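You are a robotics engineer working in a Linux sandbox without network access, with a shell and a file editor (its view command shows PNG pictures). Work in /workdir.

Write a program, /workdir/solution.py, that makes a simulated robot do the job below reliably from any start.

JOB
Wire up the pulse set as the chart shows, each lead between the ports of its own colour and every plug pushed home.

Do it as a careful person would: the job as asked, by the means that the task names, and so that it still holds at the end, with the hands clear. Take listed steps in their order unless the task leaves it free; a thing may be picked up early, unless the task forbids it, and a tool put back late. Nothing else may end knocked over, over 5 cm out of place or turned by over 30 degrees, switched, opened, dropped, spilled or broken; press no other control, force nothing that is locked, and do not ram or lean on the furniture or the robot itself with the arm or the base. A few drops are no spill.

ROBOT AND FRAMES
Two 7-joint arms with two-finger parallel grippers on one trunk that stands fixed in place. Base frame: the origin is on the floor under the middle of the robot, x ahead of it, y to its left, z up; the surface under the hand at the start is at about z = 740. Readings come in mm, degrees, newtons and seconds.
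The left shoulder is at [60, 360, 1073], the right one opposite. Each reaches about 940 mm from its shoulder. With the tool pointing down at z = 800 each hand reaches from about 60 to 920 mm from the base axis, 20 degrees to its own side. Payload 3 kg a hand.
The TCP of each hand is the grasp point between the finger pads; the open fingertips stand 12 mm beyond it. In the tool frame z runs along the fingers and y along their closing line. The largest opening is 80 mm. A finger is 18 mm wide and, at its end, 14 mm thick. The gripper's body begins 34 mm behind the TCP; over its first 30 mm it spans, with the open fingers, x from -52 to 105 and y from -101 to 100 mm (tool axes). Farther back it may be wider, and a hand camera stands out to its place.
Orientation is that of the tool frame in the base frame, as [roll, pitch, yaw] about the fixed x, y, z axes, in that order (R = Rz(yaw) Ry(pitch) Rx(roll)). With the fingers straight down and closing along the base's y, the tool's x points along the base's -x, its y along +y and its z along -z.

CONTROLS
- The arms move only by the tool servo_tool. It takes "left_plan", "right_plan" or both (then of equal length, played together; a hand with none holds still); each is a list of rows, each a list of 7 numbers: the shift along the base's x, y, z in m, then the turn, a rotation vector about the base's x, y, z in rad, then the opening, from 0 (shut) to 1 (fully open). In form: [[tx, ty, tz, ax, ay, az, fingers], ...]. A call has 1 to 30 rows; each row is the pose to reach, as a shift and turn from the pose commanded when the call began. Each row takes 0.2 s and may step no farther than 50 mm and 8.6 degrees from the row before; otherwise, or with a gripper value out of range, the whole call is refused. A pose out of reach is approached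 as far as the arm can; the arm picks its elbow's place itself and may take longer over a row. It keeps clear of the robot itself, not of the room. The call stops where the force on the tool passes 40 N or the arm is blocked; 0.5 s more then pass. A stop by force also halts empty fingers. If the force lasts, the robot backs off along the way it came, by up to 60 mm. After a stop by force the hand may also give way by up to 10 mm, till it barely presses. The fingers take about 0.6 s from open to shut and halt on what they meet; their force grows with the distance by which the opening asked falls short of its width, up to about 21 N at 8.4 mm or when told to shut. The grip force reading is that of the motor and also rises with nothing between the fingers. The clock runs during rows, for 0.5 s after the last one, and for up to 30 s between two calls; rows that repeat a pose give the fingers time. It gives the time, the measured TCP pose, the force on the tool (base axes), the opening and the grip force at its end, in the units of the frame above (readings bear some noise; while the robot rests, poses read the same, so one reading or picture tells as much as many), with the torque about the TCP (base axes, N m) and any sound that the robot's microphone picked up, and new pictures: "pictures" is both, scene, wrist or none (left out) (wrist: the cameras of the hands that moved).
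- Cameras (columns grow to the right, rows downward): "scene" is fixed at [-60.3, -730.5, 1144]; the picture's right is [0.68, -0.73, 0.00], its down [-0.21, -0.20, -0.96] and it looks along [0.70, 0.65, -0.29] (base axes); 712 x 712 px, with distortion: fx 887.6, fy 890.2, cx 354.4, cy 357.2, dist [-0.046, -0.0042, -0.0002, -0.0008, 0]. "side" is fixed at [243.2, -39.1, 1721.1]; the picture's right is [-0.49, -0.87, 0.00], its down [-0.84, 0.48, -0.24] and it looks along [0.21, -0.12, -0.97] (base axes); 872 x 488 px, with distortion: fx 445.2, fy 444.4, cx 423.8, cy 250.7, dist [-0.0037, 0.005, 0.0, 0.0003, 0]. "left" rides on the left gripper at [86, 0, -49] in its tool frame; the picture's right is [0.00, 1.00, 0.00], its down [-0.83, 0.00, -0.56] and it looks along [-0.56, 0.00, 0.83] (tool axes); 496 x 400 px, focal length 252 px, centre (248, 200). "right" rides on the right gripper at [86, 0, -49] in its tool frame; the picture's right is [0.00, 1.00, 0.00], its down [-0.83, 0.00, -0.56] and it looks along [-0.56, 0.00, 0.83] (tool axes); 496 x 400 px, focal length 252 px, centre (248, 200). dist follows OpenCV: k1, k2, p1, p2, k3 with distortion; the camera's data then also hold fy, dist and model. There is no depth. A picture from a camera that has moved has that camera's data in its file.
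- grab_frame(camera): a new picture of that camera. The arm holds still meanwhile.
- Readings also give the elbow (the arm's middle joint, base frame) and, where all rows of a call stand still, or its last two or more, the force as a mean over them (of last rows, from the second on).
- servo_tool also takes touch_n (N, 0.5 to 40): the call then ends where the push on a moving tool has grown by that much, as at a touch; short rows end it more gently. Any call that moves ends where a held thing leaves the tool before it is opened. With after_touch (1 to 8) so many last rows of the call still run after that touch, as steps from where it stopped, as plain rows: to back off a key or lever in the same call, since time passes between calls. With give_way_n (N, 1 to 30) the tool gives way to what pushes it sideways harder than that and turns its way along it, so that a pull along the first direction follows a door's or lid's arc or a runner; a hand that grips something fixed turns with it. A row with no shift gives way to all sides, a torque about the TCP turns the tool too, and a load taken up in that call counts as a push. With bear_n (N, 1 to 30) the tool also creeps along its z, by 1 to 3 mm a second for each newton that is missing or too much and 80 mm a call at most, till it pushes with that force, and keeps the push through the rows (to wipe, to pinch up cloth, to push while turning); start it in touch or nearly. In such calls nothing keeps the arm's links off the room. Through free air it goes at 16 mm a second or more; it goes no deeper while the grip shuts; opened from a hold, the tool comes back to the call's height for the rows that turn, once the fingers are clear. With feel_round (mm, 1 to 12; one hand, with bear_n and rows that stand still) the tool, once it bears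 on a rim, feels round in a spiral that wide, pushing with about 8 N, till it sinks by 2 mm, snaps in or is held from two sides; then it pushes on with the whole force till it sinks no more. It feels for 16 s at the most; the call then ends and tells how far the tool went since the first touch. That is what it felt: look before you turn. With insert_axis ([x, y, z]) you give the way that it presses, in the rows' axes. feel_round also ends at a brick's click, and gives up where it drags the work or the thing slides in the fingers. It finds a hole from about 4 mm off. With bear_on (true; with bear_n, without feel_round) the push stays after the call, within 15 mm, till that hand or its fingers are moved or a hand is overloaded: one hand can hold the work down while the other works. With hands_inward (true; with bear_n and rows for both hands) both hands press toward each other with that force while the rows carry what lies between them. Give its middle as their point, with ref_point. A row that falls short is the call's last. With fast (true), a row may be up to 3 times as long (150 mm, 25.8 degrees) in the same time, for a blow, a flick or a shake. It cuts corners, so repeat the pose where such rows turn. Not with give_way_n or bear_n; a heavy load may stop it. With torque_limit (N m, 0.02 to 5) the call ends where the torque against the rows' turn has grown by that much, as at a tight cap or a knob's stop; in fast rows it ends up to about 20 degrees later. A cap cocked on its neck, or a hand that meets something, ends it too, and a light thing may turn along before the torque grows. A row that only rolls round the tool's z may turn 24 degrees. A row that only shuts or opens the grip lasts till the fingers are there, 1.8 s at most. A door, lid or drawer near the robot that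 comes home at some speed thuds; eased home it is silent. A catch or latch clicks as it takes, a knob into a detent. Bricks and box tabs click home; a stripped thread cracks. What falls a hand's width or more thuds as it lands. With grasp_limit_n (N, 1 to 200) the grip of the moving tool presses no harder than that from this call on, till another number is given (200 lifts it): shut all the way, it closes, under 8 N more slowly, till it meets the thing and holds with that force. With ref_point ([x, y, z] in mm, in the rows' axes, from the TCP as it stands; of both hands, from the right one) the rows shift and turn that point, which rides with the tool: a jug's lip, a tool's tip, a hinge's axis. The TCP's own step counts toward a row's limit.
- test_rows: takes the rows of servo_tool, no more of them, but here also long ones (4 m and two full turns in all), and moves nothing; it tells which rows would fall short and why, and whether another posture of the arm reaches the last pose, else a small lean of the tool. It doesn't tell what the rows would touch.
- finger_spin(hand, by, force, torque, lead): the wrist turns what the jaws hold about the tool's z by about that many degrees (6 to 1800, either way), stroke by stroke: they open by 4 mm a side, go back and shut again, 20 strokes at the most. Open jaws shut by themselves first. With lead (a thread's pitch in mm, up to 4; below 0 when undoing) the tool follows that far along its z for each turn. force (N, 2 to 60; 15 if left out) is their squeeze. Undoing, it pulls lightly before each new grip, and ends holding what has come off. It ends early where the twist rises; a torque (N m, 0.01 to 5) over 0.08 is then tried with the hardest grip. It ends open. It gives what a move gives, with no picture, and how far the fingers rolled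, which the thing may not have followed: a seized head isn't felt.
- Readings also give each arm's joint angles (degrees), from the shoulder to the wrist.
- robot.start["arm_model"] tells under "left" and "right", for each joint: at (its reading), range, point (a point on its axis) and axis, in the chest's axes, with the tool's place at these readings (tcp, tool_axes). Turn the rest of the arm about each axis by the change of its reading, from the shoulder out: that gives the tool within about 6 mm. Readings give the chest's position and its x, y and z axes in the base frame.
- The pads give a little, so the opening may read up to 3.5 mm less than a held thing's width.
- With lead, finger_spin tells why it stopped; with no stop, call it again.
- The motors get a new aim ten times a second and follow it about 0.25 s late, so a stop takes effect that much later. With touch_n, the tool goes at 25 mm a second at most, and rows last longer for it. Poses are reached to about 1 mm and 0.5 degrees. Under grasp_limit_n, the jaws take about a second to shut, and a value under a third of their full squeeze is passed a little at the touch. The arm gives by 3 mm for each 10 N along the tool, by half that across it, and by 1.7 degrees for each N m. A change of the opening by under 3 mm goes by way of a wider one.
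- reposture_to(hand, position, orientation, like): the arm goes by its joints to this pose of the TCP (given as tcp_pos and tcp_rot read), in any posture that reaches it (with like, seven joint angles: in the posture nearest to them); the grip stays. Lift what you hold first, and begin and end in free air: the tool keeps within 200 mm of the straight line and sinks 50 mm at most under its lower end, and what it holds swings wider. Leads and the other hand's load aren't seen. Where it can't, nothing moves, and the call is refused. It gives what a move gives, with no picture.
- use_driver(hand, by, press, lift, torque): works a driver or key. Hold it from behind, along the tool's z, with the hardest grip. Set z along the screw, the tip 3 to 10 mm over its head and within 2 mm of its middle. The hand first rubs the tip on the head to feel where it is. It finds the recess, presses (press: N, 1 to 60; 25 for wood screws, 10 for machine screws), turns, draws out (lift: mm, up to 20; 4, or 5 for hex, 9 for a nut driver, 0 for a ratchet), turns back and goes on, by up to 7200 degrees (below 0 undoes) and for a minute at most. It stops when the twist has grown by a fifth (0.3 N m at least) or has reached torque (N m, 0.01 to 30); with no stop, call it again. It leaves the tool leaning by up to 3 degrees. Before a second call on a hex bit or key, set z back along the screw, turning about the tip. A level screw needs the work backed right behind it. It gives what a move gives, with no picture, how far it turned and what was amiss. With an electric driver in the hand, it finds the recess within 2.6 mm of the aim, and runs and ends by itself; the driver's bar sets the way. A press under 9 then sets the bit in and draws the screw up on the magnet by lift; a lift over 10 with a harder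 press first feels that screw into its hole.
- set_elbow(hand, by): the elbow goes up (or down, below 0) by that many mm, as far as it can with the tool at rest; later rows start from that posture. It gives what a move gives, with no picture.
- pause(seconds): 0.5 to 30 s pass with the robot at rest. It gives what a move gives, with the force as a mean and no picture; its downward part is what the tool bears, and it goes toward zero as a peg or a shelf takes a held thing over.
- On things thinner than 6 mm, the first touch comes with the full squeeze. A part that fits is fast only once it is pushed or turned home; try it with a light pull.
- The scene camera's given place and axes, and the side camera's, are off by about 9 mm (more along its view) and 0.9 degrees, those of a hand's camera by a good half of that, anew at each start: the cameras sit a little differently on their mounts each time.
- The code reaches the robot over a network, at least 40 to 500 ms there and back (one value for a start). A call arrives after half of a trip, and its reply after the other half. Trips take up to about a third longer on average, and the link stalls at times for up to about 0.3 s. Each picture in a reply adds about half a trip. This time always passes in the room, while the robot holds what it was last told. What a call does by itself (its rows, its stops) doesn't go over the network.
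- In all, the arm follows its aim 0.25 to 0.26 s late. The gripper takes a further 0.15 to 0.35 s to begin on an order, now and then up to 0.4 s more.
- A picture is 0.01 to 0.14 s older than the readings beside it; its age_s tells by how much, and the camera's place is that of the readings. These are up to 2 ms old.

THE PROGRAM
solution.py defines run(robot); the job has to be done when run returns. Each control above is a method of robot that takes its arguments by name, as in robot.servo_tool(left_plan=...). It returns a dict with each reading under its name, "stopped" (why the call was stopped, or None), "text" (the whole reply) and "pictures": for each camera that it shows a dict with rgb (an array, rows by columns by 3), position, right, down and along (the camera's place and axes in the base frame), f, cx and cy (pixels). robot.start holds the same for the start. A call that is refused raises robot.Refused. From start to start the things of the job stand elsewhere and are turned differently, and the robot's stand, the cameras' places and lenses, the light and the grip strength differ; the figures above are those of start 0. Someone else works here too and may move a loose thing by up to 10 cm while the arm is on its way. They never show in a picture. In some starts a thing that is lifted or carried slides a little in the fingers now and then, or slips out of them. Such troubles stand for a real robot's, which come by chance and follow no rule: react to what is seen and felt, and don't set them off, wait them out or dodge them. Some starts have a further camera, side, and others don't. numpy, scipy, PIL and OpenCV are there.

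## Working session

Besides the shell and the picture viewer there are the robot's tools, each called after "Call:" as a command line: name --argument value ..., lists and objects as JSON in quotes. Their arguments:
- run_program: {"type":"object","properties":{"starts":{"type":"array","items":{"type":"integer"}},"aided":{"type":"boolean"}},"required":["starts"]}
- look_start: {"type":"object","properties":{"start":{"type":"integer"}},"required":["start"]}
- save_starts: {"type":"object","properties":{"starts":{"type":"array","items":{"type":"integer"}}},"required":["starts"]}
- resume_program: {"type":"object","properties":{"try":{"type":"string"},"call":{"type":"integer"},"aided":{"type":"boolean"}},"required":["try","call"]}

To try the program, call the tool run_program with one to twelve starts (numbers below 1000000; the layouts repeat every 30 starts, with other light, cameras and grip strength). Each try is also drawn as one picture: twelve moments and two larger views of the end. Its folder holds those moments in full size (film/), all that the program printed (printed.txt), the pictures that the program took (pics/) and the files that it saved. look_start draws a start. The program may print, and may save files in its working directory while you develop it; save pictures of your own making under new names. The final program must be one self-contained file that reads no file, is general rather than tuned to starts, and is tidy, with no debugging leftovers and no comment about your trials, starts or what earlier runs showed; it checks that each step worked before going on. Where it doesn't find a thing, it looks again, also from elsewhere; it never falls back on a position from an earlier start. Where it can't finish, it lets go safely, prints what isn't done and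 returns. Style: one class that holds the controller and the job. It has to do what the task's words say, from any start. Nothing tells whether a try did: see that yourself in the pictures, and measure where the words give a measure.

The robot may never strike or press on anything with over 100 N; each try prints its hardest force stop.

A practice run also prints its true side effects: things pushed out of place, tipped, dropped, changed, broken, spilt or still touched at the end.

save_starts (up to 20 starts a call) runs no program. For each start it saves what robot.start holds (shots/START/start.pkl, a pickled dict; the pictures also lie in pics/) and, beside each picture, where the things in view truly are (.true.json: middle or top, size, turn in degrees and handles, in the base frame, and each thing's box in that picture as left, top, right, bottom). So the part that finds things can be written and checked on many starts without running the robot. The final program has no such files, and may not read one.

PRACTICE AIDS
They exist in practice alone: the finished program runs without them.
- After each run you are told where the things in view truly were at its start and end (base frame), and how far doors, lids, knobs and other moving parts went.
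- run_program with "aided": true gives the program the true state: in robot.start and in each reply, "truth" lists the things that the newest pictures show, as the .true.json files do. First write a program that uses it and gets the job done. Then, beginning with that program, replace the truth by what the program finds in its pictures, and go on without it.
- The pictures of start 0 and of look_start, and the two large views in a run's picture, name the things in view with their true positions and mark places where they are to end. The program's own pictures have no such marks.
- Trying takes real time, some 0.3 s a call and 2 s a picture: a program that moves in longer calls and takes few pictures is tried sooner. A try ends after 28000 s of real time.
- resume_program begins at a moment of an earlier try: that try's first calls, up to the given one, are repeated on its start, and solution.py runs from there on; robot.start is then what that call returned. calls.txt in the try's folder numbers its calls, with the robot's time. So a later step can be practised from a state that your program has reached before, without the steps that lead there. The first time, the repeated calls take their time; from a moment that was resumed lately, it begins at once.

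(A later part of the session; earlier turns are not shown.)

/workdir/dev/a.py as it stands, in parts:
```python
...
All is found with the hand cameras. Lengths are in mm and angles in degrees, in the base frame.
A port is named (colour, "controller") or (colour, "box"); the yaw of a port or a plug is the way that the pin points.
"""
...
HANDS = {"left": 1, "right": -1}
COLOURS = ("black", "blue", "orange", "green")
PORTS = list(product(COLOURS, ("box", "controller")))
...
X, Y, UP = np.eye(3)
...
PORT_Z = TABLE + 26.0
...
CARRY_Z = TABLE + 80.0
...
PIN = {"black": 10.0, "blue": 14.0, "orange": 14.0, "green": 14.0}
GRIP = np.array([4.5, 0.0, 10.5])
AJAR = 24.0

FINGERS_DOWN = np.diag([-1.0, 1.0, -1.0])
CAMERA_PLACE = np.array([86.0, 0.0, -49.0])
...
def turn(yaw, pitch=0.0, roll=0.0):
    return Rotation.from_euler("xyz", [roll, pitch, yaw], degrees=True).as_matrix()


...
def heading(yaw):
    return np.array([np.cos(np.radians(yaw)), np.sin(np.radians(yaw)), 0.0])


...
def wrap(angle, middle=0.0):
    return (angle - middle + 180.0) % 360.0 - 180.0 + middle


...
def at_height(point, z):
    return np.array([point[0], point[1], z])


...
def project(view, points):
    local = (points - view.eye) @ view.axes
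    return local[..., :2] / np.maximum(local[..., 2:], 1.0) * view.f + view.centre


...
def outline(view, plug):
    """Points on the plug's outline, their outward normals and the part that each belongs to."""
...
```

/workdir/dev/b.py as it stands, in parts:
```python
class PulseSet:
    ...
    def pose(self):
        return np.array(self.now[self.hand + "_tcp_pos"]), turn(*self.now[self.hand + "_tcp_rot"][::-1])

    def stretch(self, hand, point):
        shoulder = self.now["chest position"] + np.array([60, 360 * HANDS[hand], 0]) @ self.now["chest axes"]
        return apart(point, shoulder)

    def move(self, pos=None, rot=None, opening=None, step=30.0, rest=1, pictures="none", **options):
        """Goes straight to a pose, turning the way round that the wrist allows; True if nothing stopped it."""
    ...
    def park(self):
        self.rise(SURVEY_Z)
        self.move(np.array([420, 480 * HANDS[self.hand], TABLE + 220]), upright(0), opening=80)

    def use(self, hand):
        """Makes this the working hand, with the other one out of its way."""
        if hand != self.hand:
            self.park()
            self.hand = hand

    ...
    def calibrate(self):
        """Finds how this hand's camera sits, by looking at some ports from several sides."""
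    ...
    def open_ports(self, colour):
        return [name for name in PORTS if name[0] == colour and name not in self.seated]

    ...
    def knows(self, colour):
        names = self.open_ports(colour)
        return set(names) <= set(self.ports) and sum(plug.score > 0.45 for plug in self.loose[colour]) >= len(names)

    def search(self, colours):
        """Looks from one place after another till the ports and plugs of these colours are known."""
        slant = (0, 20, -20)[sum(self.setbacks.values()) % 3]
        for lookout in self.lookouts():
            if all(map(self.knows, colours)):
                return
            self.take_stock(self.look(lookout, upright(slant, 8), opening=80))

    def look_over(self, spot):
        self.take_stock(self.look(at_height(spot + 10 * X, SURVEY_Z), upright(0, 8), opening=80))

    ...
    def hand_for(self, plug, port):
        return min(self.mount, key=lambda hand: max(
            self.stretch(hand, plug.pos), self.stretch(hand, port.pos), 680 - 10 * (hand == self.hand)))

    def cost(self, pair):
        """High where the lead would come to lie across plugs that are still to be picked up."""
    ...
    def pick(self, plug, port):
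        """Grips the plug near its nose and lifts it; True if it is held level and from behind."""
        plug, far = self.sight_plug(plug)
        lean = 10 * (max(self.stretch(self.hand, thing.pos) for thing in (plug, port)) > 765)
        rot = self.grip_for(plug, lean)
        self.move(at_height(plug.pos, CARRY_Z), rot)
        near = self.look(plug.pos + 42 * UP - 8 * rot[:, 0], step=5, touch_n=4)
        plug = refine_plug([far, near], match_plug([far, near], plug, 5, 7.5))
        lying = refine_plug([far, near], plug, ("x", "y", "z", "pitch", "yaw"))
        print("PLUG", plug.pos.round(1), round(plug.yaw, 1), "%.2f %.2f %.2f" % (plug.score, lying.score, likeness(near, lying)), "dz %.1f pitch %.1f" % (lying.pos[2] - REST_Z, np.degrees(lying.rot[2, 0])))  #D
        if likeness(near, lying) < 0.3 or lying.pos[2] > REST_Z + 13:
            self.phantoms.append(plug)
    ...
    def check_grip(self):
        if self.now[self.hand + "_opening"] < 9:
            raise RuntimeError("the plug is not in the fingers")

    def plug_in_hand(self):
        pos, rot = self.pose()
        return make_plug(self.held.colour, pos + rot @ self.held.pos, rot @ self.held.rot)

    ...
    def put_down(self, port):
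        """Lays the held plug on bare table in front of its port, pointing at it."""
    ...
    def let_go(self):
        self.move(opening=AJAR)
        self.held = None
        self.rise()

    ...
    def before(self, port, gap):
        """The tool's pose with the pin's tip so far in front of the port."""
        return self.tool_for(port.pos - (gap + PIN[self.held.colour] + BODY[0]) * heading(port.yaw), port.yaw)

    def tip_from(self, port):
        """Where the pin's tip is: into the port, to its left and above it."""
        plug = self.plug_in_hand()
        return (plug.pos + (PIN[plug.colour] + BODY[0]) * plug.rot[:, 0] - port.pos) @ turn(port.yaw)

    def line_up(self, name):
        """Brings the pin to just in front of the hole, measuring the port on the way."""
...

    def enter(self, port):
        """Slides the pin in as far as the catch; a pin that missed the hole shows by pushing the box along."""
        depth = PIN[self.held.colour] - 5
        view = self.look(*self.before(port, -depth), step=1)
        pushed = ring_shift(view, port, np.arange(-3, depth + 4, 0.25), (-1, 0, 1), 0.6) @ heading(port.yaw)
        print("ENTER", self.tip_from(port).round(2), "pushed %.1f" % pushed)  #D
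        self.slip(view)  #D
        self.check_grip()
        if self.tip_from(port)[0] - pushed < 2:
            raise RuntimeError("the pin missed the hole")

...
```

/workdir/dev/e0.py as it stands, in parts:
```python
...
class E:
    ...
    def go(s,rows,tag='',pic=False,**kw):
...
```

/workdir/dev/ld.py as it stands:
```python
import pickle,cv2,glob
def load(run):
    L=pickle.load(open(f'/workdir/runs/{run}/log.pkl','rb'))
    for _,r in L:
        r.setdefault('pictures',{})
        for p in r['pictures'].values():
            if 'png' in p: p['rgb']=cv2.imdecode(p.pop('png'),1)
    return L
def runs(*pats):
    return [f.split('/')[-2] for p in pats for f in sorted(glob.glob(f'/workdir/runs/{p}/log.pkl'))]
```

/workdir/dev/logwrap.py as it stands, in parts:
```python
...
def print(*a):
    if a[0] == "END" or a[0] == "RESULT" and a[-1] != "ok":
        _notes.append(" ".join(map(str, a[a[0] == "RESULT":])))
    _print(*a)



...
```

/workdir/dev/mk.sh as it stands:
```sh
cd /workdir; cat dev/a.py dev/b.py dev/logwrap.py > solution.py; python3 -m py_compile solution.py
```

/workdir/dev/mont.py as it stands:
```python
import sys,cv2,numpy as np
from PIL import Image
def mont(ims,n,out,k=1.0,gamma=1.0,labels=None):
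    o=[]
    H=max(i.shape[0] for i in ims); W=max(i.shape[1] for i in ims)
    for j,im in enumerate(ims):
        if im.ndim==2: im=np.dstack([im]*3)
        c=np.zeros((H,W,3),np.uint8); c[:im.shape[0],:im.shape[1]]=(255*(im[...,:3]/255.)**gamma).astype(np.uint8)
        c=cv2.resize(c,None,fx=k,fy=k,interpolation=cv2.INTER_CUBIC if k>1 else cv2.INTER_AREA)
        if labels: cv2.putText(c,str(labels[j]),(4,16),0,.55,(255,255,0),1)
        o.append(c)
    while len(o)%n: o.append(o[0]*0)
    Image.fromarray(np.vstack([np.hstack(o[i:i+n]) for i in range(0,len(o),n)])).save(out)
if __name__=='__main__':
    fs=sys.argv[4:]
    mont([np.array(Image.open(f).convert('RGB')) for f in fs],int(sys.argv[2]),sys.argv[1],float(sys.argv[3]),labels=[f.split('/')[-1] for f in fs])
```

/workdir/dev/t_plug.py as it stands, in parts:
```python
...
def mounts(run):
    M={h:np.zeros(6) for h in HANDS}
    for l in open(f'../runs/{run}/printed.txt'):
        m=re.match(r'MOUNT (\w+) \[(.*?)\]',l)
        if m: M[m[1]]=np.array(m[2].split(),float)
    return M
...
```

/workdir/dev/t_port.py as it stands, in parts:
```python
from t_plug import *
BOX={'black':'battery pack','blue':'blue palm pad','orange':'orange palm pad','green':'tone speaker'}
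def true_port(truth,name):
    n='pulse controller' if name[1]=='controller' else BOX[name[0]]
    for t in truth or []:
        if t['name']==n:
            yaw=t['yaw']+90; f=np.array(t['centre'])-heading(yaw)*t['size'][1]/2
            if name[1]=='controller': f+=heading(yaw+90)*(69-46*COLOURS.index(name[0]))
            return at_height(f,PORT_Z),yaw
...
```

```bash
cd /workdir/dev; cat > an.py <<'E'
import sys,re
exec(open('/workdir/dev/a.py').read())
from ld import *
from mont import mont
np.set_printoptions(suppress=True,linewidth=200,legacy='1.25')
BOX={'black':'battery pack','blue':'blue palm pad','orange':'orange palm pad','green':'tone speaker'}
def mounts(run):
    M={h:np.zeros(6) for h in HANDS}
    for l in open(f'/workdir/runs/{run}/printed.txt'):
        m=re.match(r'MOUNT (\w+) \[(.*?)\]',l)
        if m: M[m[1]]=np.array(m[2].split(),float)
    return M
def true_plugs(truth,colour):
    return [SimpleNamespace(colour=colour,pos=np.array(t["centre"])-heading(t["yaw"]+90)*(PIN[colour]/2-6),yaw=wrap(t["yaw"]+90),rot=turn(t['yaw']+90),tilt=t['tilt'],raw=t) for t in truth or [] if t['name']==colour+' plug']
def true_port(truth,name):
    n='pulse controller' if name[1]=='controller' else BOX[name[0]]
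    for t in truth or []:
        if t['name']==n:
            yaw=t['yaw']+90; f=np.array(t['centre'])-heading(yaw)*t['size'][1]/2
            if name[1]=='controller': f+=heading(yaw+90)*(69-46*COLOURS.index(name[0]))
            return SimpleNamespace(pos=at_height(f,PORT_Z),yaw=wrap(yaw))
def draw(v,plugs=(),k=1):
    im=cv2.resize((255*np.clip(v.rgb/200,0,1)**.6).astype(np.uint8),None,fx=k,fy=k,interpolation=cv2.INTER_CUBIC)
    for p in plugs:
        for q in project(v,outline(v,p)[0]): cv2.circle(im,tuple(int(x) for x in np.round((q+.5)*k-.5)),1,(255,0,0),-1)
    return im
def crop(v,pos,plugs=(),k=3,s=45):
    c=np.round(project(v,pos)).astype(int); im=np.pad(draw(v,plugs,k),((s*k,s*k),(s*k,s*k),(0,0)))
    c=np.clip(c,0,[495,399])
    return im[c[1]*k:(c[1]+2*s)*k,c[0]*k:(c[0]+2*s)*k].copy()
def jobs(run):
    """call index -> (name, hand)"""
    out={};cur=None
    for l in open(f'/workdir/runs/{run}/printed.txt'):
        m=re.match(r"CONNECT \('(\w+)', '(\w+)'\) (\w+)",l)
        if m: cur=((m[1],m[2]),m[3])
        m=re.match(r'\s+#(\d+)',l)
        if m: out[int(m[1])]=cur
    return out
E
cat > an1.py <<'E'
from an import *
for run in runs(*sys.argv[1:]):
    L=load(run); J=jobs(run); print(run)
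    for k,(tag,r) in enumerate(L):
        if not J.get(k) or not r.get('truth') or not r['pictures']: continue
        name,h=J[k]
        P=true_port(r['truth'],name)
        if 'line_up' in tag and P: P0=P
        if 'enter' in tag:
            tcp=np.array(r[h+'_tcp_pos'])
            p=min(true_plugs(r['truth'],name[0]),key=lambda p:np.linalg.norm(p.pos-tcp))
            tip=p.pos+(15+PIN[name[0]])*heading(p.yaw)
            print(k,name,'tip in port',((tip-P.pos)@turn(P.yaw)).round(1),'box moved',((P.pos-P0.pos)@turn(P.yaw)).round(1),'dyaw',p.yaw-P.yaw,'tilt',p.tilt,'plug-tcp',((p.pos-tcp)@turn(P.yaw)).round(1),'F',(np.array(r[h+'_mean force'])@turn(P.yaw)).round(1))
E
python3 an1.py '017*'
```

```text
017_start0
39 ('black', 'box') tip in port [2.9 0.1 0. ] box moved [1. 1. 0.] dyaw 0.0 tilt 90 plug-tcp [ -5.   -0.1 -10.7] F [-3.5 -0.1 -2. ]
64 ('blue', 'box') tip in port [ 7.5 -0.2  0. ] box moved [-0.  -1.1  0. ] dyaw -1.0 tilt 90 plug-tcp [ -4.4  -0.2 -10.6] F [-3.4  2.3  1.6]
89 ('green', 'box') tip in port [ 7.1 -0.5  0. ] box moved [ 5.1 -0.1  0. ] dyaw 0.0 tilt 92 plug-tcp [ -4.   -0.3 -10.9] F [-0.6  0.  -2.1]
117 ('black', 'controller') tip in port [ 2.6 -0.  -1. ] box moved [3.3 1.8 0. ] dyaw 2.0 tilt 94 plug-tcp [ -3.3  -0.2 -11.6] F [-2.2  2.2 -3.6]
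168 ('green', 'controller') tip in port [8.1 0.6 0. ] box moved [0. 0. 0.] dyaw 0.0 tilt 90 plug-tcp [ -2.4   0.3 -11. ] F [-3.8  0.3  1.1]
191 ('orange', 'controller') tip in port [ 7.5 -0.5  1. ] box moved [0.1 1.  0. ] dyaw 1.0 tilt 90 plug-tcp [-3.6  0.  -9.4] F [-1.8  0.4 -3.9]
213 ('blue', 'controller') tip in port [9.3 0.6 0. ] box moved [0. 0. 0.] dyaw 1.0 tilt 89 plug-tcp [-3.8  0.1 -9.8] F [-7.  -1.4  4. ]
235 ('green', 'box') tip in port [ 8.1 -0.3  0. ] box moved [2.  0.3 0. ] dyaw 0.0 tilt 90 plug-tcp [ -2.    0.4 -10.7] F [-0.6 -0.9 -1.9]
265 ('orange', 'box') tip in port [ 7.8  0.1 -1. ] box moved [0. 0. 0.] dyaw 0.0 tilt 91 plug-tcp [ -4.6   0.  -10.4] F [-4.4  0.4  1.3]
288 ('black', 'box') tip in port [3.9 0.1 0. ] box moved [0. 0. 0.] dyaw 0.0 tilt 90 plug-tcp [-5.   0.2 -9.5] F [-4.9  0.9  1.4]
312 ('black', 'controller') tip in port [ 3.8 -0.1  0. ] box moved [0. 0. 0.] dyaw 0.0 tilt 90 plug-tcp [ -2.8  -0.  -10.7] F [-3.5 -1.4  1.3]
337 ('black', 'controller') tip in port [4.9 0.8 0. ] box moved [0. 0. 0.] dyaw 0.0 tilt 90 plug-tcp [ -3.6   0.6 -10.7] F [-6.3 -1.9  3.8]
017_start7
41 ('black', 'box') tip in port [ 4.  -0.8  0. ] box moved [-0.1  2.   0. ] dyaw 1.0 tilt 90 plug-tcp [ -4.1  -0.3 -10.9] F [-3.7 -0.5  1. ]
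65 ('black', 'controller') tip in port [3.3 0.2 0. ] box moved [1.2 2.  0. ] dyaw 1.0 tilt 90 plug-tcp [-4.8 -0.3 -9.7] F [-4.2  3.3 -0.1]
91 ('blue', 'box') tip in port [7.4 0.4 0. ] box moved [ 1.  -1.3  0. ] dyaw 0.0 tilt 90 plug-tcp [ -5.1   0.  -11.3] F [-1.9 -0.1 -2.2]
114 ('green', 'box') tip in port [ 7.5 -0.7  0. ] box moved [2.1 0.8 0. ] dyaw 1.0 tilt 91 plug-tcp [ -2.3  -0.2 -10.2] F [-2.7 -0.2 -1.2]
138 ('orange', 'box') tip in port [ 7.7 -0.4  0. ] box moved [ 3.1 -0.7  0. ] dyaw 0.0 tilt 90 plug-tcp [-3.1  0.  -9.1] F [-2.7 -0.  -2.1]
161 ('green', 'controller') tip in port [8.6 0.6 0. ] box moved [0. 0. 0.] dyaw 0.0 tilt 90 plug-tcp [ -3.4   0.3 -10.5] F [-3.8 -1.3 -1. ]
184 ('orange', 'controller') tip in port [8.2 0.6 0. ] box moved [0. 0. 0.] dyaw 0.0 tilt 90 plug-tcp [-4.   0.5 -9.8] F [-3.5 -1.6 -1.8]
206 ('blue', 'controller') tip in port [ 7.8  0.6 -1. ] box moved [ 1. -0.  0.] dyaw 0.0 tilt 93 plug-tcp [ -3.4   0.1 -10.3] F [-3.7  1.6 -2.6]
230 ('black', 'controller') tip in port [4.2 0.4 0. ] box moved [1. 1. 0.] dyaw 0.0 tilt 91 plug-tcp [ -3.8   0.6 -10.4] F [-2.6  1.5 -1.7]
```

```bash
cd /workdir; sed -n '/#89 /,/#99 /p' runs/017_start0/printed.txt | cut -c1-260; sed -n '/#235 /,/#241 /p' runs/017_start0/printed.txt | cut -c1-260; cp solution.py dev/solution_017.py; cat dev/e0.py > solution.py; cat >> solution.py <<'E'
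def run(robot):
    e=E(robot,'tone speaker','green')
    e.go([[i,0,0] for i in range(1,8)]+[[7,0,0]]*2,'enter',True)
    for load in (5,7,9,11,13,15):
        if e.go([[.5*i,0,0] for i in range(1,8)]+[[3.5,0,0]]*3,'push %d'%load,True,bear_n=load): break
E
```

```text
   #89 enter>look>move 245.1 r [568.0, -264.2, 776.9] [-180.0, -0.2, 170.1] F [-0.62, 0.15, -2.13] o 12.3 {'pictures': 'wrist'}
ENTER [10.05 -0.01  0.21] pushed 7.0
SLIP [ 1.5 -0.1 -0.9] pitch 5.8 score 0.62 0.69
   #90 connect>push_home>move 249.3 r [574.0, -264.6, 775.6] [-180.0, -0.1, 170.2] F [-5.97, 0.78, 5.96] o 12.3 {'bear_n': 6.5}
PUSH 6.5 [16.04  0.68 -1.05] 
   #91 connect>push_home>move 252.3 r [577.8, -265.2, 775.0] [180.0, 0.0, 170.2] F [-7.26, 0.83, 8.22] o 12.3 {'bear_n': 8.5}
PUSH 8.5 [19.91  0.74 -1.61] 
   #92 connect>push_home>move 255.3 r [581.7, -265.7, 774.6] [179.9, 0.1, 170.1] F [-7.82, 1.25, 10.35] o 12.3 {'bear_n': 10.5}
PUSH 10.5 [23.86  0.9  -1.97] 
green lead, box end: the plug did not click
RESULT ('green', 'box') the plug did not click
   #93 connect>back_out>move 259.7 r [548.3, -260.8, 773.4] [180.0, -0.1, 170.1] F [0.6, 0.3, -0.1] o 12.3 
   #94 put_down>rise>move 261.4 r [547.0, -261.8, 819.2] [180.0, -0.1, 170.1] F [0.4, 1.1, -0.6] o 12.3 
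   #95 back_out>put_down>move 262.8 r [509.0, -253.8, 820.3] [180.0, -0.1, 170.1] F [-1.0, -0.5, -0.2] o 12.3 
   #96 back_out>put_down>move 266.0 r [507.1, -252.6, 763.3] [180.0, -0.1, 170.1] F [0.0, 0.2, -0.6] o 12.3 {'touch_n': 3}
   #97 back_out>put_down>move 268.0 r [507.3, -253.7, 758.7] [180.0, -0.1, 170.1] F [0.7, 0.1, 0.2] o 12.3 {'touch_n': 2}
   #98 put_down>let_go>move 269.4 r [507.3, -253.7, 758.7] [180.0, -0.1, 170.1] F [0.12, 0.08, -0.04] o 24.5 
   #99 let_go>rise>move 271.3 r [506.2, -255.0, 821.3] [180.0, -0.1, 170.1] F [0.2, 0.6, -0.7] o 24.5 
   #235 enter>look>move 568.6 r [578.9, -265.6, 776.7] [180.0, -0.2, 169.8] F [-0.74, -0.79, -1.88] o 12.4 {'pictures': 'wrist'}
ENTER [ 8.47 -0.29 -0.41] pushed 1.8
SLIP [ 0.2 -0.1  0.5] pitch 4.3 score 0.66 0.72
   #236 connect>push_home>move 572.8 r [586.0, -266.1, 776.0] [180.0, 0.2, 169.9] F [-5.03, 0.75, 5.98] o 12.4 {'bear_n': 6.5}
PUSH 6.5 [15.62  0.52 -0.92] 
   #237 connect>push_home>move 575.8 r [589.4, -266.7, 775.7] [180.0, 0.2, 169.9] F [-6.77, 0.79, 8.25] o 12.4 {'bear_n': 8.5}
PUSH 8.5 [19.08  0.53 -1.22] 
   #238 connect>push_home>move 578.8 r [592.6, -267.0, 775.5] [180.0, 0.1, 169.9] F [-8.86, 1.22, 10.22] o 12.4 {'bear_n': 10.5}
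        ! ['heard: snap']
PUSH 10.5 [22.26  0.79 -1.47] SNAP
   #239 connect>push_home>move 581.9 r [586.0, -266.5, 775.5] [180.0, 0.1, 169.8] F [2.5, -0.4, 1.2] o 12.4 
   #240 connect>let_go>move 583.3 r [584.3, -266.5, 774.4] [180.0, 0.1, 169.8] F [0.92, -0.41, 0.27] o 24.3 
   #241 let_go>rise>move 584.9 r [584.0, -267.6, 819.7] [180.0, 0.1, 169.7] F [0.3, 0.4, -1.1] o 24.3 
```

Call:
resume_program --try "017_start0" --call 88 --aided true

```text
start 0: the program ran to its end; ended at 255 s after 5 calls; force stops 0; side effects: green lead b is still touched; picture: runs/018_start0/film.png
truly, at the start (base frame, mm): black lead middle [455.0, 14.0, 743.0]; black plug middle [534.0, -53.0, 746.0], turned -103.0 degrees; black plug middle [556.0, 38.0, 746.0], turned -103.0 degrees; blue lead middle [342.0, 54.0, 742.0]; blue plug middle [465.0, -95.0, 746.0], turned -101.0 degrees; blue plug middle [511.0, 149.0, 746.0], turned -101.0 degrees; orange lead middle [399.0, -288.0, 742.0]; orange plug middle [531.0, -146.0, 746.0], turned -83.0 degrees; orange plug middle [561.0, -394.0, 746.0], turned -83.0 degrees; green lead middle [392.0, -270.0, 743.0]; green plug middle [472.0, -200.0, 746.0], turned -75.0 degrees; green plug middle [495.0, -290.0, 746.0], turned -75.0 degrees; tone speaker middle [625.0, -274.0, 765.0], turned -100.0 degrees; orange palm pad middle [700.0, -404.0, 770.0], turned -94.0 degrees; battery pack middle [678.0, 46.0, 763.0], turned -92.0 degrees; blue palm pad middle [717.0, 164.0, 770.0], turned -80.0 degrees
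truly, at the end (base frame, mm): black lead middle [444.0, 11.0, 743.0]; black plug middle [534.0, -53.0, 746.0], turned -105.0 degrees; black plug middle [536.0, 52.0, 746.0], turned -94.0 degrees; blue lead middle [414.0, 52.0, 746.0]; blue plug middle [465.0, -95.0, 746.0], turned -101.0 degrees; blue plug middle [640.0, 149.0, 766.0], turned -79.0 degrees; orange lead middle [399.0, -288.0, 742.0]; orange plug middle [531.0, -146.0, 746.0], turned -83.0 degrees; orange plug middle [561.0, -394.0, 746.0], turned -83.0 degrees; green lead middle [439.0, -255.0, 748.0]; green plug middle [472.0, -198.0, 746.0], turned -86.0 degrees; green plug middle [571.0, -264.0, 765.0], turned -100.0 degrees; tone speaker middle [629.0, -275.0, 765.0], turned -100.0 degrees; pulse controller middle [680.0, -114.0, 765.0], turned -84.0 degrees; orange palm pad middle [700.0, -404.0, 770.0], turned -94.0 degrees; bear board middle [470.0, 590.0, 754.0], turned -90.0 degrees
enter [ 7.5 -0.2  0.2] F [-2.6 -1.2  0.2] M [-0.01  0.05 -0.07] o 12.4 short 8.9 box [626.0, -274.0, 765.0] -9.0 tilt 0 plug tilt 92 
push 5 [10.1 -0.3  0.2] F [-5.8 -0.7  4.3] M [ 0.03 -0.05 -0.01] o 12.4 short 5.9 box [626.0, -274.0, 765.0] -9.0 tilt 0 plug tilt 92 
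push 7 [13.8  0.4  0.3] F [-8.2 -1.5  6.2] M [-0.02 -0.   -0.02] o 12.4 short 4.0 box [627.0, -274.0, 765.0] -10.0 tilt 0 plug tilt 93 
push 9 [16.2  0.4  0.1] F [-10.4  -1.1   8.9] M [-0.   -0.03 -0.02] o 12.4 short 3.0 box [629.0, -275.0, 765.0] -10.0 tilt 0 plug tilt 93 
push 11 [19.2  0.4  0.3] F [-12.4  -1.4  11.6] M [ 0.01  0.03 -0.01] o 12.4 short 0.0 box [629.0, -275.0, 765.0] -10.0 tilt 0 plug tilt 93 ['heard: snap']
```

```bash
cd /workdir; cat dev/e0.py > solution.py; cat >> solution.py <<'E'
def run(robot):
    e=E(robot,'tone speaker','green')
    for load in (5,7,9,11,13,15):
        if e.go([[.5*i,0,0] for i in range(1,8)]+[[3.5,0,0]]*3,'push %d'%load,True,bear_n=load): break
    print(' '*1500)
E
sed -i "s/^    print(' '\*1500)//" solution.py
```

```text
(no output)
```

Call:
resume_program --try "017_start0" --call 89 --aided true

```text
start 0: the program ran to its end; ended at 261 s after 6 calls; force stops 0; side effects: green lead b is still touched; picture: runs/019_start0/film.png
truly, at the start (base frame, mm): black lead middle [455.0, 14.0, 743.0]; black plug middle [534.0, -53.0, 746.0], turned -103.0 degrees; black plug middle [556.0, 38.0, 746.0], turned -103.0 degrees; blue lead middle [342.0, 54.0, 742.0]; blue plug middle [465.0, -95.0, 746.0], turned -101.0 degrees; blue plug middle [511.0, 149.0, 746.0], turned -101.0 degrees; orange lead middle [399.0, -288.0, 742.0]; orange plug middle [531.0, -146.0, 746.0], turned -83.0 degrees; orange plug middle [561.0, -394.0, 746.0], turned -83.0 degrees; green lead middle [392.0, -270.0, 743.0]; green plug middle [472.0, -200.0, 746.0], turned -75.0 degrees; green plug middle [495.0, -290.0, 746.0], turned -75.0 degrees; tone speaker middle [625.0, -274.0, 765.0], turned -100.0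 degrees; orange palm pad middle [700.0, -404.0, 770.0], turned -94.0 degrees; battery pack middle [678.0, 46.0, 763.0], turned -92.0 degrees; blue palm pad middle [717.0, 164.0, 770.0], turned -80.0 degrees
truly, at the end (base frame, mm): black lead middle [444.0, 11.0, 743.0]; black plug middle [534.0, -53.0, 746.0], turned -105.0 degrees; black plug middle [536.0, 52.0, 746.0], turned -94.0 degrees; blue lead middle [414.0, 52.0, 746.0]; blue plug middle [465.0, -95.0, 746.0], turned -101.0 degrees; blue plug middle [640.0, 149.0, 766.0], turned -79.0 degrees; orange lead middle [399.0, -288.0, 742.0]; orange plug middle [531.0, -146.0, 746.0], turned -83.0 degrees; orange plug middle [561.0, -394.0, 746.0], turned -83.0 degrees; green lead middle [448.0, -260.0, 746.0]; green plug middle [473.0, -196.0, 746.0], turned -81.0 degrees; green plug middle [584.0, -266.0, 763.0], turned -100.0 degrees; tone speaker middle [646.0, -277.0, 765.0], turned -100.0 degrees; orange palm pad middle [700.0, -404.0, 770.0], turned -94.0 degrees; pulse controller middle [680.0, -114.0, 765.0], turned -84.0 degrees; purple peg middle [370.0, 399.0, 761.0], turned 90.0 degrees
push 5 [ 3.3 -0.1 -1.2] F [-6.  -0.9  4. ] M [-0.03 -0.02  0.01] o 12.5 short 5.0 box [631.0, -275.0, 765.0] -10.0 tilt 0 plug tilt 93 
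push 7 [ 6.1  0.1 -1.1] F [-6.9 -1.3  7.7] M [ 0.   -0.08  0.01] o 12.5 short 5.0 box [634.0, -275.0, 765.0] -10.0 tilt 0 plug tilt 93 
push 9 [ 8.9  0.2 -1.5] F [-7.8 -0.4  8.8] M [-0.01 -0.06 -0.01] o 12.5 short 4.0 box [636.0, -276.0, 765.0] -10.0 tilt 0 plug tilt 93 
push 11 [13.9  0.6 -2.5] F [-7.  -0.7 10.7] M [-0.02 -0.07 -0.04] o 12.5 short 4.0 box [641.0, -276.0, 765.0] -10.0 tilt 0 plug tilt 95 
push 13 [16.7  0.5 -2.9] F [-8.4 -0.2 12.6] M [ 0.   -0.07  0.02] o 12.5 short 4.0 box [643.0, -277.0, 765.0] -10.0 tilt 0 plug tilt 96 
push 15 [19.1  0.6 -3.3] F [-12.7  -1.   15.3] M [-0.03 -0.02  0.03] o 12.5 short 4.0 box [646.0, -277.0, 765.0] -10.0 tilt 0 plug tilt 97
```

```bash
cd /workdir; cat dev/e0.py > solution.py; cat >> solution.py <<'E'
def run(robot):
    e=E(robot,'tone speaker','green')
    for load,pitch in ((5,3),(7,1.5),(9,1.5),(9,1),(11,2),(13,3)):
        if e.go([[.5*i,0,0,0,pitch*i/7,0] for i in [*range(1,8),7,7,7]],'push %d'%load,True,bear_n=load,ref_point=[15,0,-10.5]): break
E
```

```text
(no output)
```

Call:
resume_program --try "017_start0" --call 89 --aided true

```text
start 0: the program ran to its end; ended at 251 s after 2 calls; force stops 0; side effects: green lead b is still touched; speaker is still touched; picture: runs/020_start0/film.png
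truly, at the start (base frame, mm): black lead middle [455.0, 14.0, 743.0]; black plug middle [534.0, -53.0, 746.0], turned -103.0 degrees; black plug middle [556.0, 38.0, 746.0], turned -103.0 degrees; blue lead middle [342.0, 54.0, 742.0]; blue plug middle [465.0, -95.0, 746.0], turned -101.0 degrees; blue plug middle [511.0, 149.0, 746.0], turned -101.0 degrees; orange lead middle [399.0, -288.0, 742.0]; orange plug middle [531.0, -146.0, 746.0], turned -83.0 degrees; orange plug middle [561.0, -394.0, 746.0], turned -83.0 degrees; green lead middle [392.0, -270.0, 743.0]; green plug middle [472.0, -200.0, 746.0], turned -75.0 degrees; green plug middle [495.0, -290.0, 746.0], turned -75.0 degrees; tone speaker middle [625.0, -274.0, 765.0], turned -100.0 degrees; orange palm pad middle [700.0, -404.0, 770.0], turned -94.0 degrees; battery pack middle [678.0, 46.0, 763.0], turned -92.0 degrees; blue palm pad middle [717.0, 164.0, 770.0], turned -80.0 degrees
truly, at the end (base frame, mm): black lead middle [444.0, 11.0, 743.0]; black plug middle [534.0, -53.0, 746.0], turned -105.0 degrees; black plug middle [536.0, 52.0, 746.0], turned -94.0 degrees; blue lead middle [414.0, 52.0, 746.0]; blue plug middle [465.0, -95.0, 746.0], turned -101.0 degrees; blue plug middle [640.0, 149.0, 766.0], turned -79.0 degrees; orange lead middle [399.0, -288.0, 742.0]; orange plug middle [531.0, -146.0, 746.0], turned -83.0 degrees; orange plug middle [561.0, -394.0, 746.0], turned -83.0 degrees; green lead middle [439.0, -256.0, 750.0]; green plug middle [472.0, -198.0, 746.0], turned -86.0 degrees; green plug middle [571.0, -264.0, 767.0], turned -100.0 degrees; tone speaker middle [630.0, -275.0, 765.0], turned -100.0 degrees; pulse controller middle [680.0, -114.0, 765.0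], turned -84.0 degrees; orange palm pad middle [700.0, -404.0, 770.0], turned -94.0 degrees; purple peg middle [370.0, 399.0, 761.0], turned 90.0 degrees
push 5 [2.8 0.1 0. ] F [-7.4 -1.7  5.5] M [-0.02 -0.04  0.01] o 12.5 short 4.0 box [629.0, -275.0, 765.0] -10.0 tilt 0 plug tilt 90 
push 7 [6.9 0.1 0.5] F [-6.4 -1.4  7.1] M [-0.02 -0.17 -0.04] o 12.5 short 1.0 box [630.0, -275.0, 765.0] -10.0 tilt 0 plug tilt 89 ['heard: snap']
```

```bash
cd /workdir; cat dev/e0.py > solution.py; cat >> solution.py <<'E'
def run(robot):
    e=E(robot,'tone speaker','green')
    for load,pitch in ((5,1.5),(7,1.5),(8.5,1.5),(9,1),(11,2),(13,3)):
        if e.go([[.5*i,0,0,0,pitch*i/7,0] for i in [*range(1,8),7,7,7]],'push %d'%load,True,bear_n=load,ref_point=[15,0,-10.5]): break
E
```

```text
(no output)
```

Call:
resume_program --try "017_start0" --call 235 --aided true

```text
start 0: the program ran to its end; ended at 577 s after 3 calls; force stops 0; side effects: green lead b is still touched; picture: runs/021_start0/film.png
truly, at the start (base frame, mm): black lead middle [455.0, 14.0, 743.0]; black plug middle [534.0, -53.0, 746.0], turned -103.0 degrees; black plug middle [556.0, 38.0, 746.0], turned -103.0 degrees; blue lead middle [342.0, 54.0, 742.0]; blue plug middle [465.0, -95.0, 746.0], turned -101.0 degrees; blue plug middle [511.0, 149.0, 746.0], turned -101.0 degrees; orange lead middle [399.0, -288.0, 742.0]; orange plug middle [531.0, -146.0, 746.0], turned -83.0 degrees; orange plug middle [561.0, -394.0, 746.0], turned -83.0 degrees; green lead middle [392.0, -270.0, 743.0]; green plug middle [472.0, -200.0, 746.0], turned -75.0 degrees; green plug middle [495.0, -290.0, 746.0], turned -75.0 degrees; tone speaker middle [625.0, -274.0, 765.0], turned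 -100.0 degrees; orange palm pad middle [700.0, -404.0, 770.0], turned -94.0 degrees; battery pack middle [678.0, 46.0, 763.0], turned -92.0 degrees; blue palm pad middle [717.0, 164.0, 770.0], turned -80.0 degrees
truly, at the end (base frame, mm): black lead middle [457.0, -23.0, 743.0]; black plug middle [551.0, -62.0, 746.0], turned -80.0 degrees; black plug middle [541.0, 51.0, 746.0], turned -71.0 degrees; blue lead middle [476.0, 26.0, 749.0]; blue plug middle [609.0, -100.0, 766.0], turned -83.0 degrees; blue plug middle [640.0, 149.0, 766.0], turned -79.0 degrees; orange lead middle [418.0, -263.0, 746.0]; orange plug middle [615.0, -146.0, 766.0], turned -83.0 degrees; orange plug middle [511.0, -392.0, 746.0], turned -87.0 degrees; green lead middle [512.0, -216.0, 755.0]; green plug middle [621.0, -191.0, 766.0], turned -83.0 degrees; green plug middle [587.0, -267.0, 767.0], turned -100.0 degrees; tone speaker middle [646.0, -277.0, 765.0], turned -100.0 degrees; orange palm pad middle [700.0, -404.0, 770.0], turned -94.0 degrees; pulse controller middle [681.0, -114.0, 765.0], turned -83.0 degrees; purple peg middle [370.0, 399.0, 761.0], turned 90.0 degrees
push 5 [3.4 0.2 0.4] F [-4.7 -0.1  5.1] M [ 0.   -0.08  0.04] o 12.4 short 5.0 box [643.0, -277.0, 765.0] -10.0 tilt 0 plug tilt 89 
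push 7 [ 6.9 -0.2  1.2] F [-6.7  0.   7.3] M [ 0.01 -0.11 -0.02] o 12.4 short 3.0 box [645.0, -277.0, 765.0] -10.0 tilt 0 plug tilt 88 
push 8 [10.8  0.3  1.4] F [-7.5 -0.8  9. ] M [-0.   -0.14 -0.03] o 12.4 short 0.8 box [646.0, -277.0, 765.0] -10.0 tilt 0 plug tilt 86 ['heard: snap']
```

```bash
cd /workdir/dev; cp b.py b_017.py; python3 - <<'E'
s=open('b.py').read()
a=s.index('    def enter(self, port):'); b=s.index('def run(robot):')
new='''    def sunk(self):
        """How far the held plug's middle is below the ports."""
        return PORT_Z - self.plug_in_hand().pos[2]

    def push_home(self, port):
        """Pushes till the plug clicks. Bearing down gives the loose box a footing; dipping the nose avoids a jam."""
        pos, rot = self.before(port, -3.5)
        self.move(pos - 0.3 * UP, rot, step=1)
        print("ENTER", self.tip_from(port).round(2))  #D
        for load in LOADS:
            pos, rot = self.pose()
            dip = Rotation.from_rotvec(np.clip(1.5 + 2 * self.sunk(), 0, 4) * heading(port.yaw + 90), degrees=True)
            self.move(pos + 3.5 * heading(port.yaw), dip.as_matrix() @ rot, step=0.5, rest=3, bear_n=load)
            print("PUSH", load, self.tip_from(port).round(2), "sunk %.1f" % self.sunk(), "SNAP" * ("snap" in self.now["text"]))  #D
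            if "snap" in self.now["text"]:
                return True
            self.check_grip()
            if self.sunk() > 6:
                raise RuntimeError("the pin missed the hole")
        return False

    def holds_fast(self, port):
        """Tries a plug with a light pull, bearing down: the hand sinks if the pin comes out."""
        self.move(self.pose()[0] - 24 * heading(port.yaw), step=1, rest=3, bear_n=4)
        self.check_grip()
        return self.sunk() < 6

    def plug_in(self, name):
        port = self.line_up(name)
        if not self.push_home(port) and not self.holds_fast(port):
            raise RuntimeError("the plug did not click")
        slid = self.tip_from(port)[0] - PIN[self.held.colour]
        self.move(self.pose()[0] - (slid + 2) * heading(port.yaw) + 1.5 * UP, step=1)
        self.seated.add(name)
        self.let_go()

    def connect(self, plug, name):
        port = self.ports[name]
        self.use(self.hand_for(plug, port))
        self.loose[plug.colour] = [other for other in self.loose[plug.colour] if other is not plug]
        print("CONNECT", name, self.hand, plug.pos.round(), round(plug.yaw), port.pos.round(), round(port.yaw))  #D
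        try:
            if not self.pick(plug, port):
                raise RuntimeError("the plug has to be gripped anew")
            self.plug_in(name)
            print("RESULT", name, "ok")  #D
        except (RuntimeError, self.robot.Refused) as trouble:
            print(f"{name[0]} lead, {name[1]} end: {trouble}")
            print("RESULT", name, trouble)  #D
            self.setbacks[name] += 1
            self.back_out(self.ports.get(name, port))
        if self.open_ports(plug.colour):
            self.look_over(np.mean([other.pos for other in self.loose[plug.colour][:1] + [plug]], axis=0))

    def back_out(self, port):
        """Frees the hand after a setback, laying down what it holds."""
        if not self.held or self.now[self.hand + "_opening"] < 2:
            return self.let_go()
        depth, aside, _ = self.tip_from(port)
        if depth > -12 and abs(aside) < 10 and self.pose()[0][2] < CARRY_Z - 20:
            self.move(self.pose()[0] - (depth + 14) * heading(port.yaw) + 2 * UP, step=2)
        self.put_down(port)

    def run(self):
        self.use("right")
        self.park()
        for hand, colours in (("right", ("orange", "green")), ("left", ("black", "blue"))):
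            self.use(hand)
            self.calibrate()
            self.search(colours)
        for _ in range(24):
            if len(self.seated) == len(PORTS):
                break
            if not any(self.knows(name[0]) for _, name in self.pairs()):
                for hand in sorted(self.mount, key=lambda hand: hand != self.hand):
                    if not all(map(self.knows, COLOURS)):
                        self.use(hand)
                        self.search(COLOURS)
            pairs = [pair for pair in self.pairs() if self.setbacks[pair[1]] < 4]
            if not pairs:
                break
            self.connect(*min(pairs, key=lambda pair: self.cost(pair) + 10 * (not self.knows(pair[1][0]))))
        self.park()
        print("END", len(self.seated), sum(self.setbacks.values()))  #D


'''
s=s[:a]+new+s[b:]
s=s.replace("lean = 10 * (max(self.stretch(self.hand, thing.pos) for thing in (plug, port)) > 765)","lean = 12 if max(self.stretch(self.hand, thing.pos) for thing in (plug, port)) > 765 else 3")
open('b.py','w').write(s)
s=open('a.py').read()
s=s.replace("AJAR = 24.0\n","AJAR = 24.0\nLOADS = (4.0, 6.0, 7.5, 8.5, 9.5, 10.5, 11.5, 12.5)\n")
open('a.py','w').write(s)
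E
sh mk.sh
```

```text
(no output)
```

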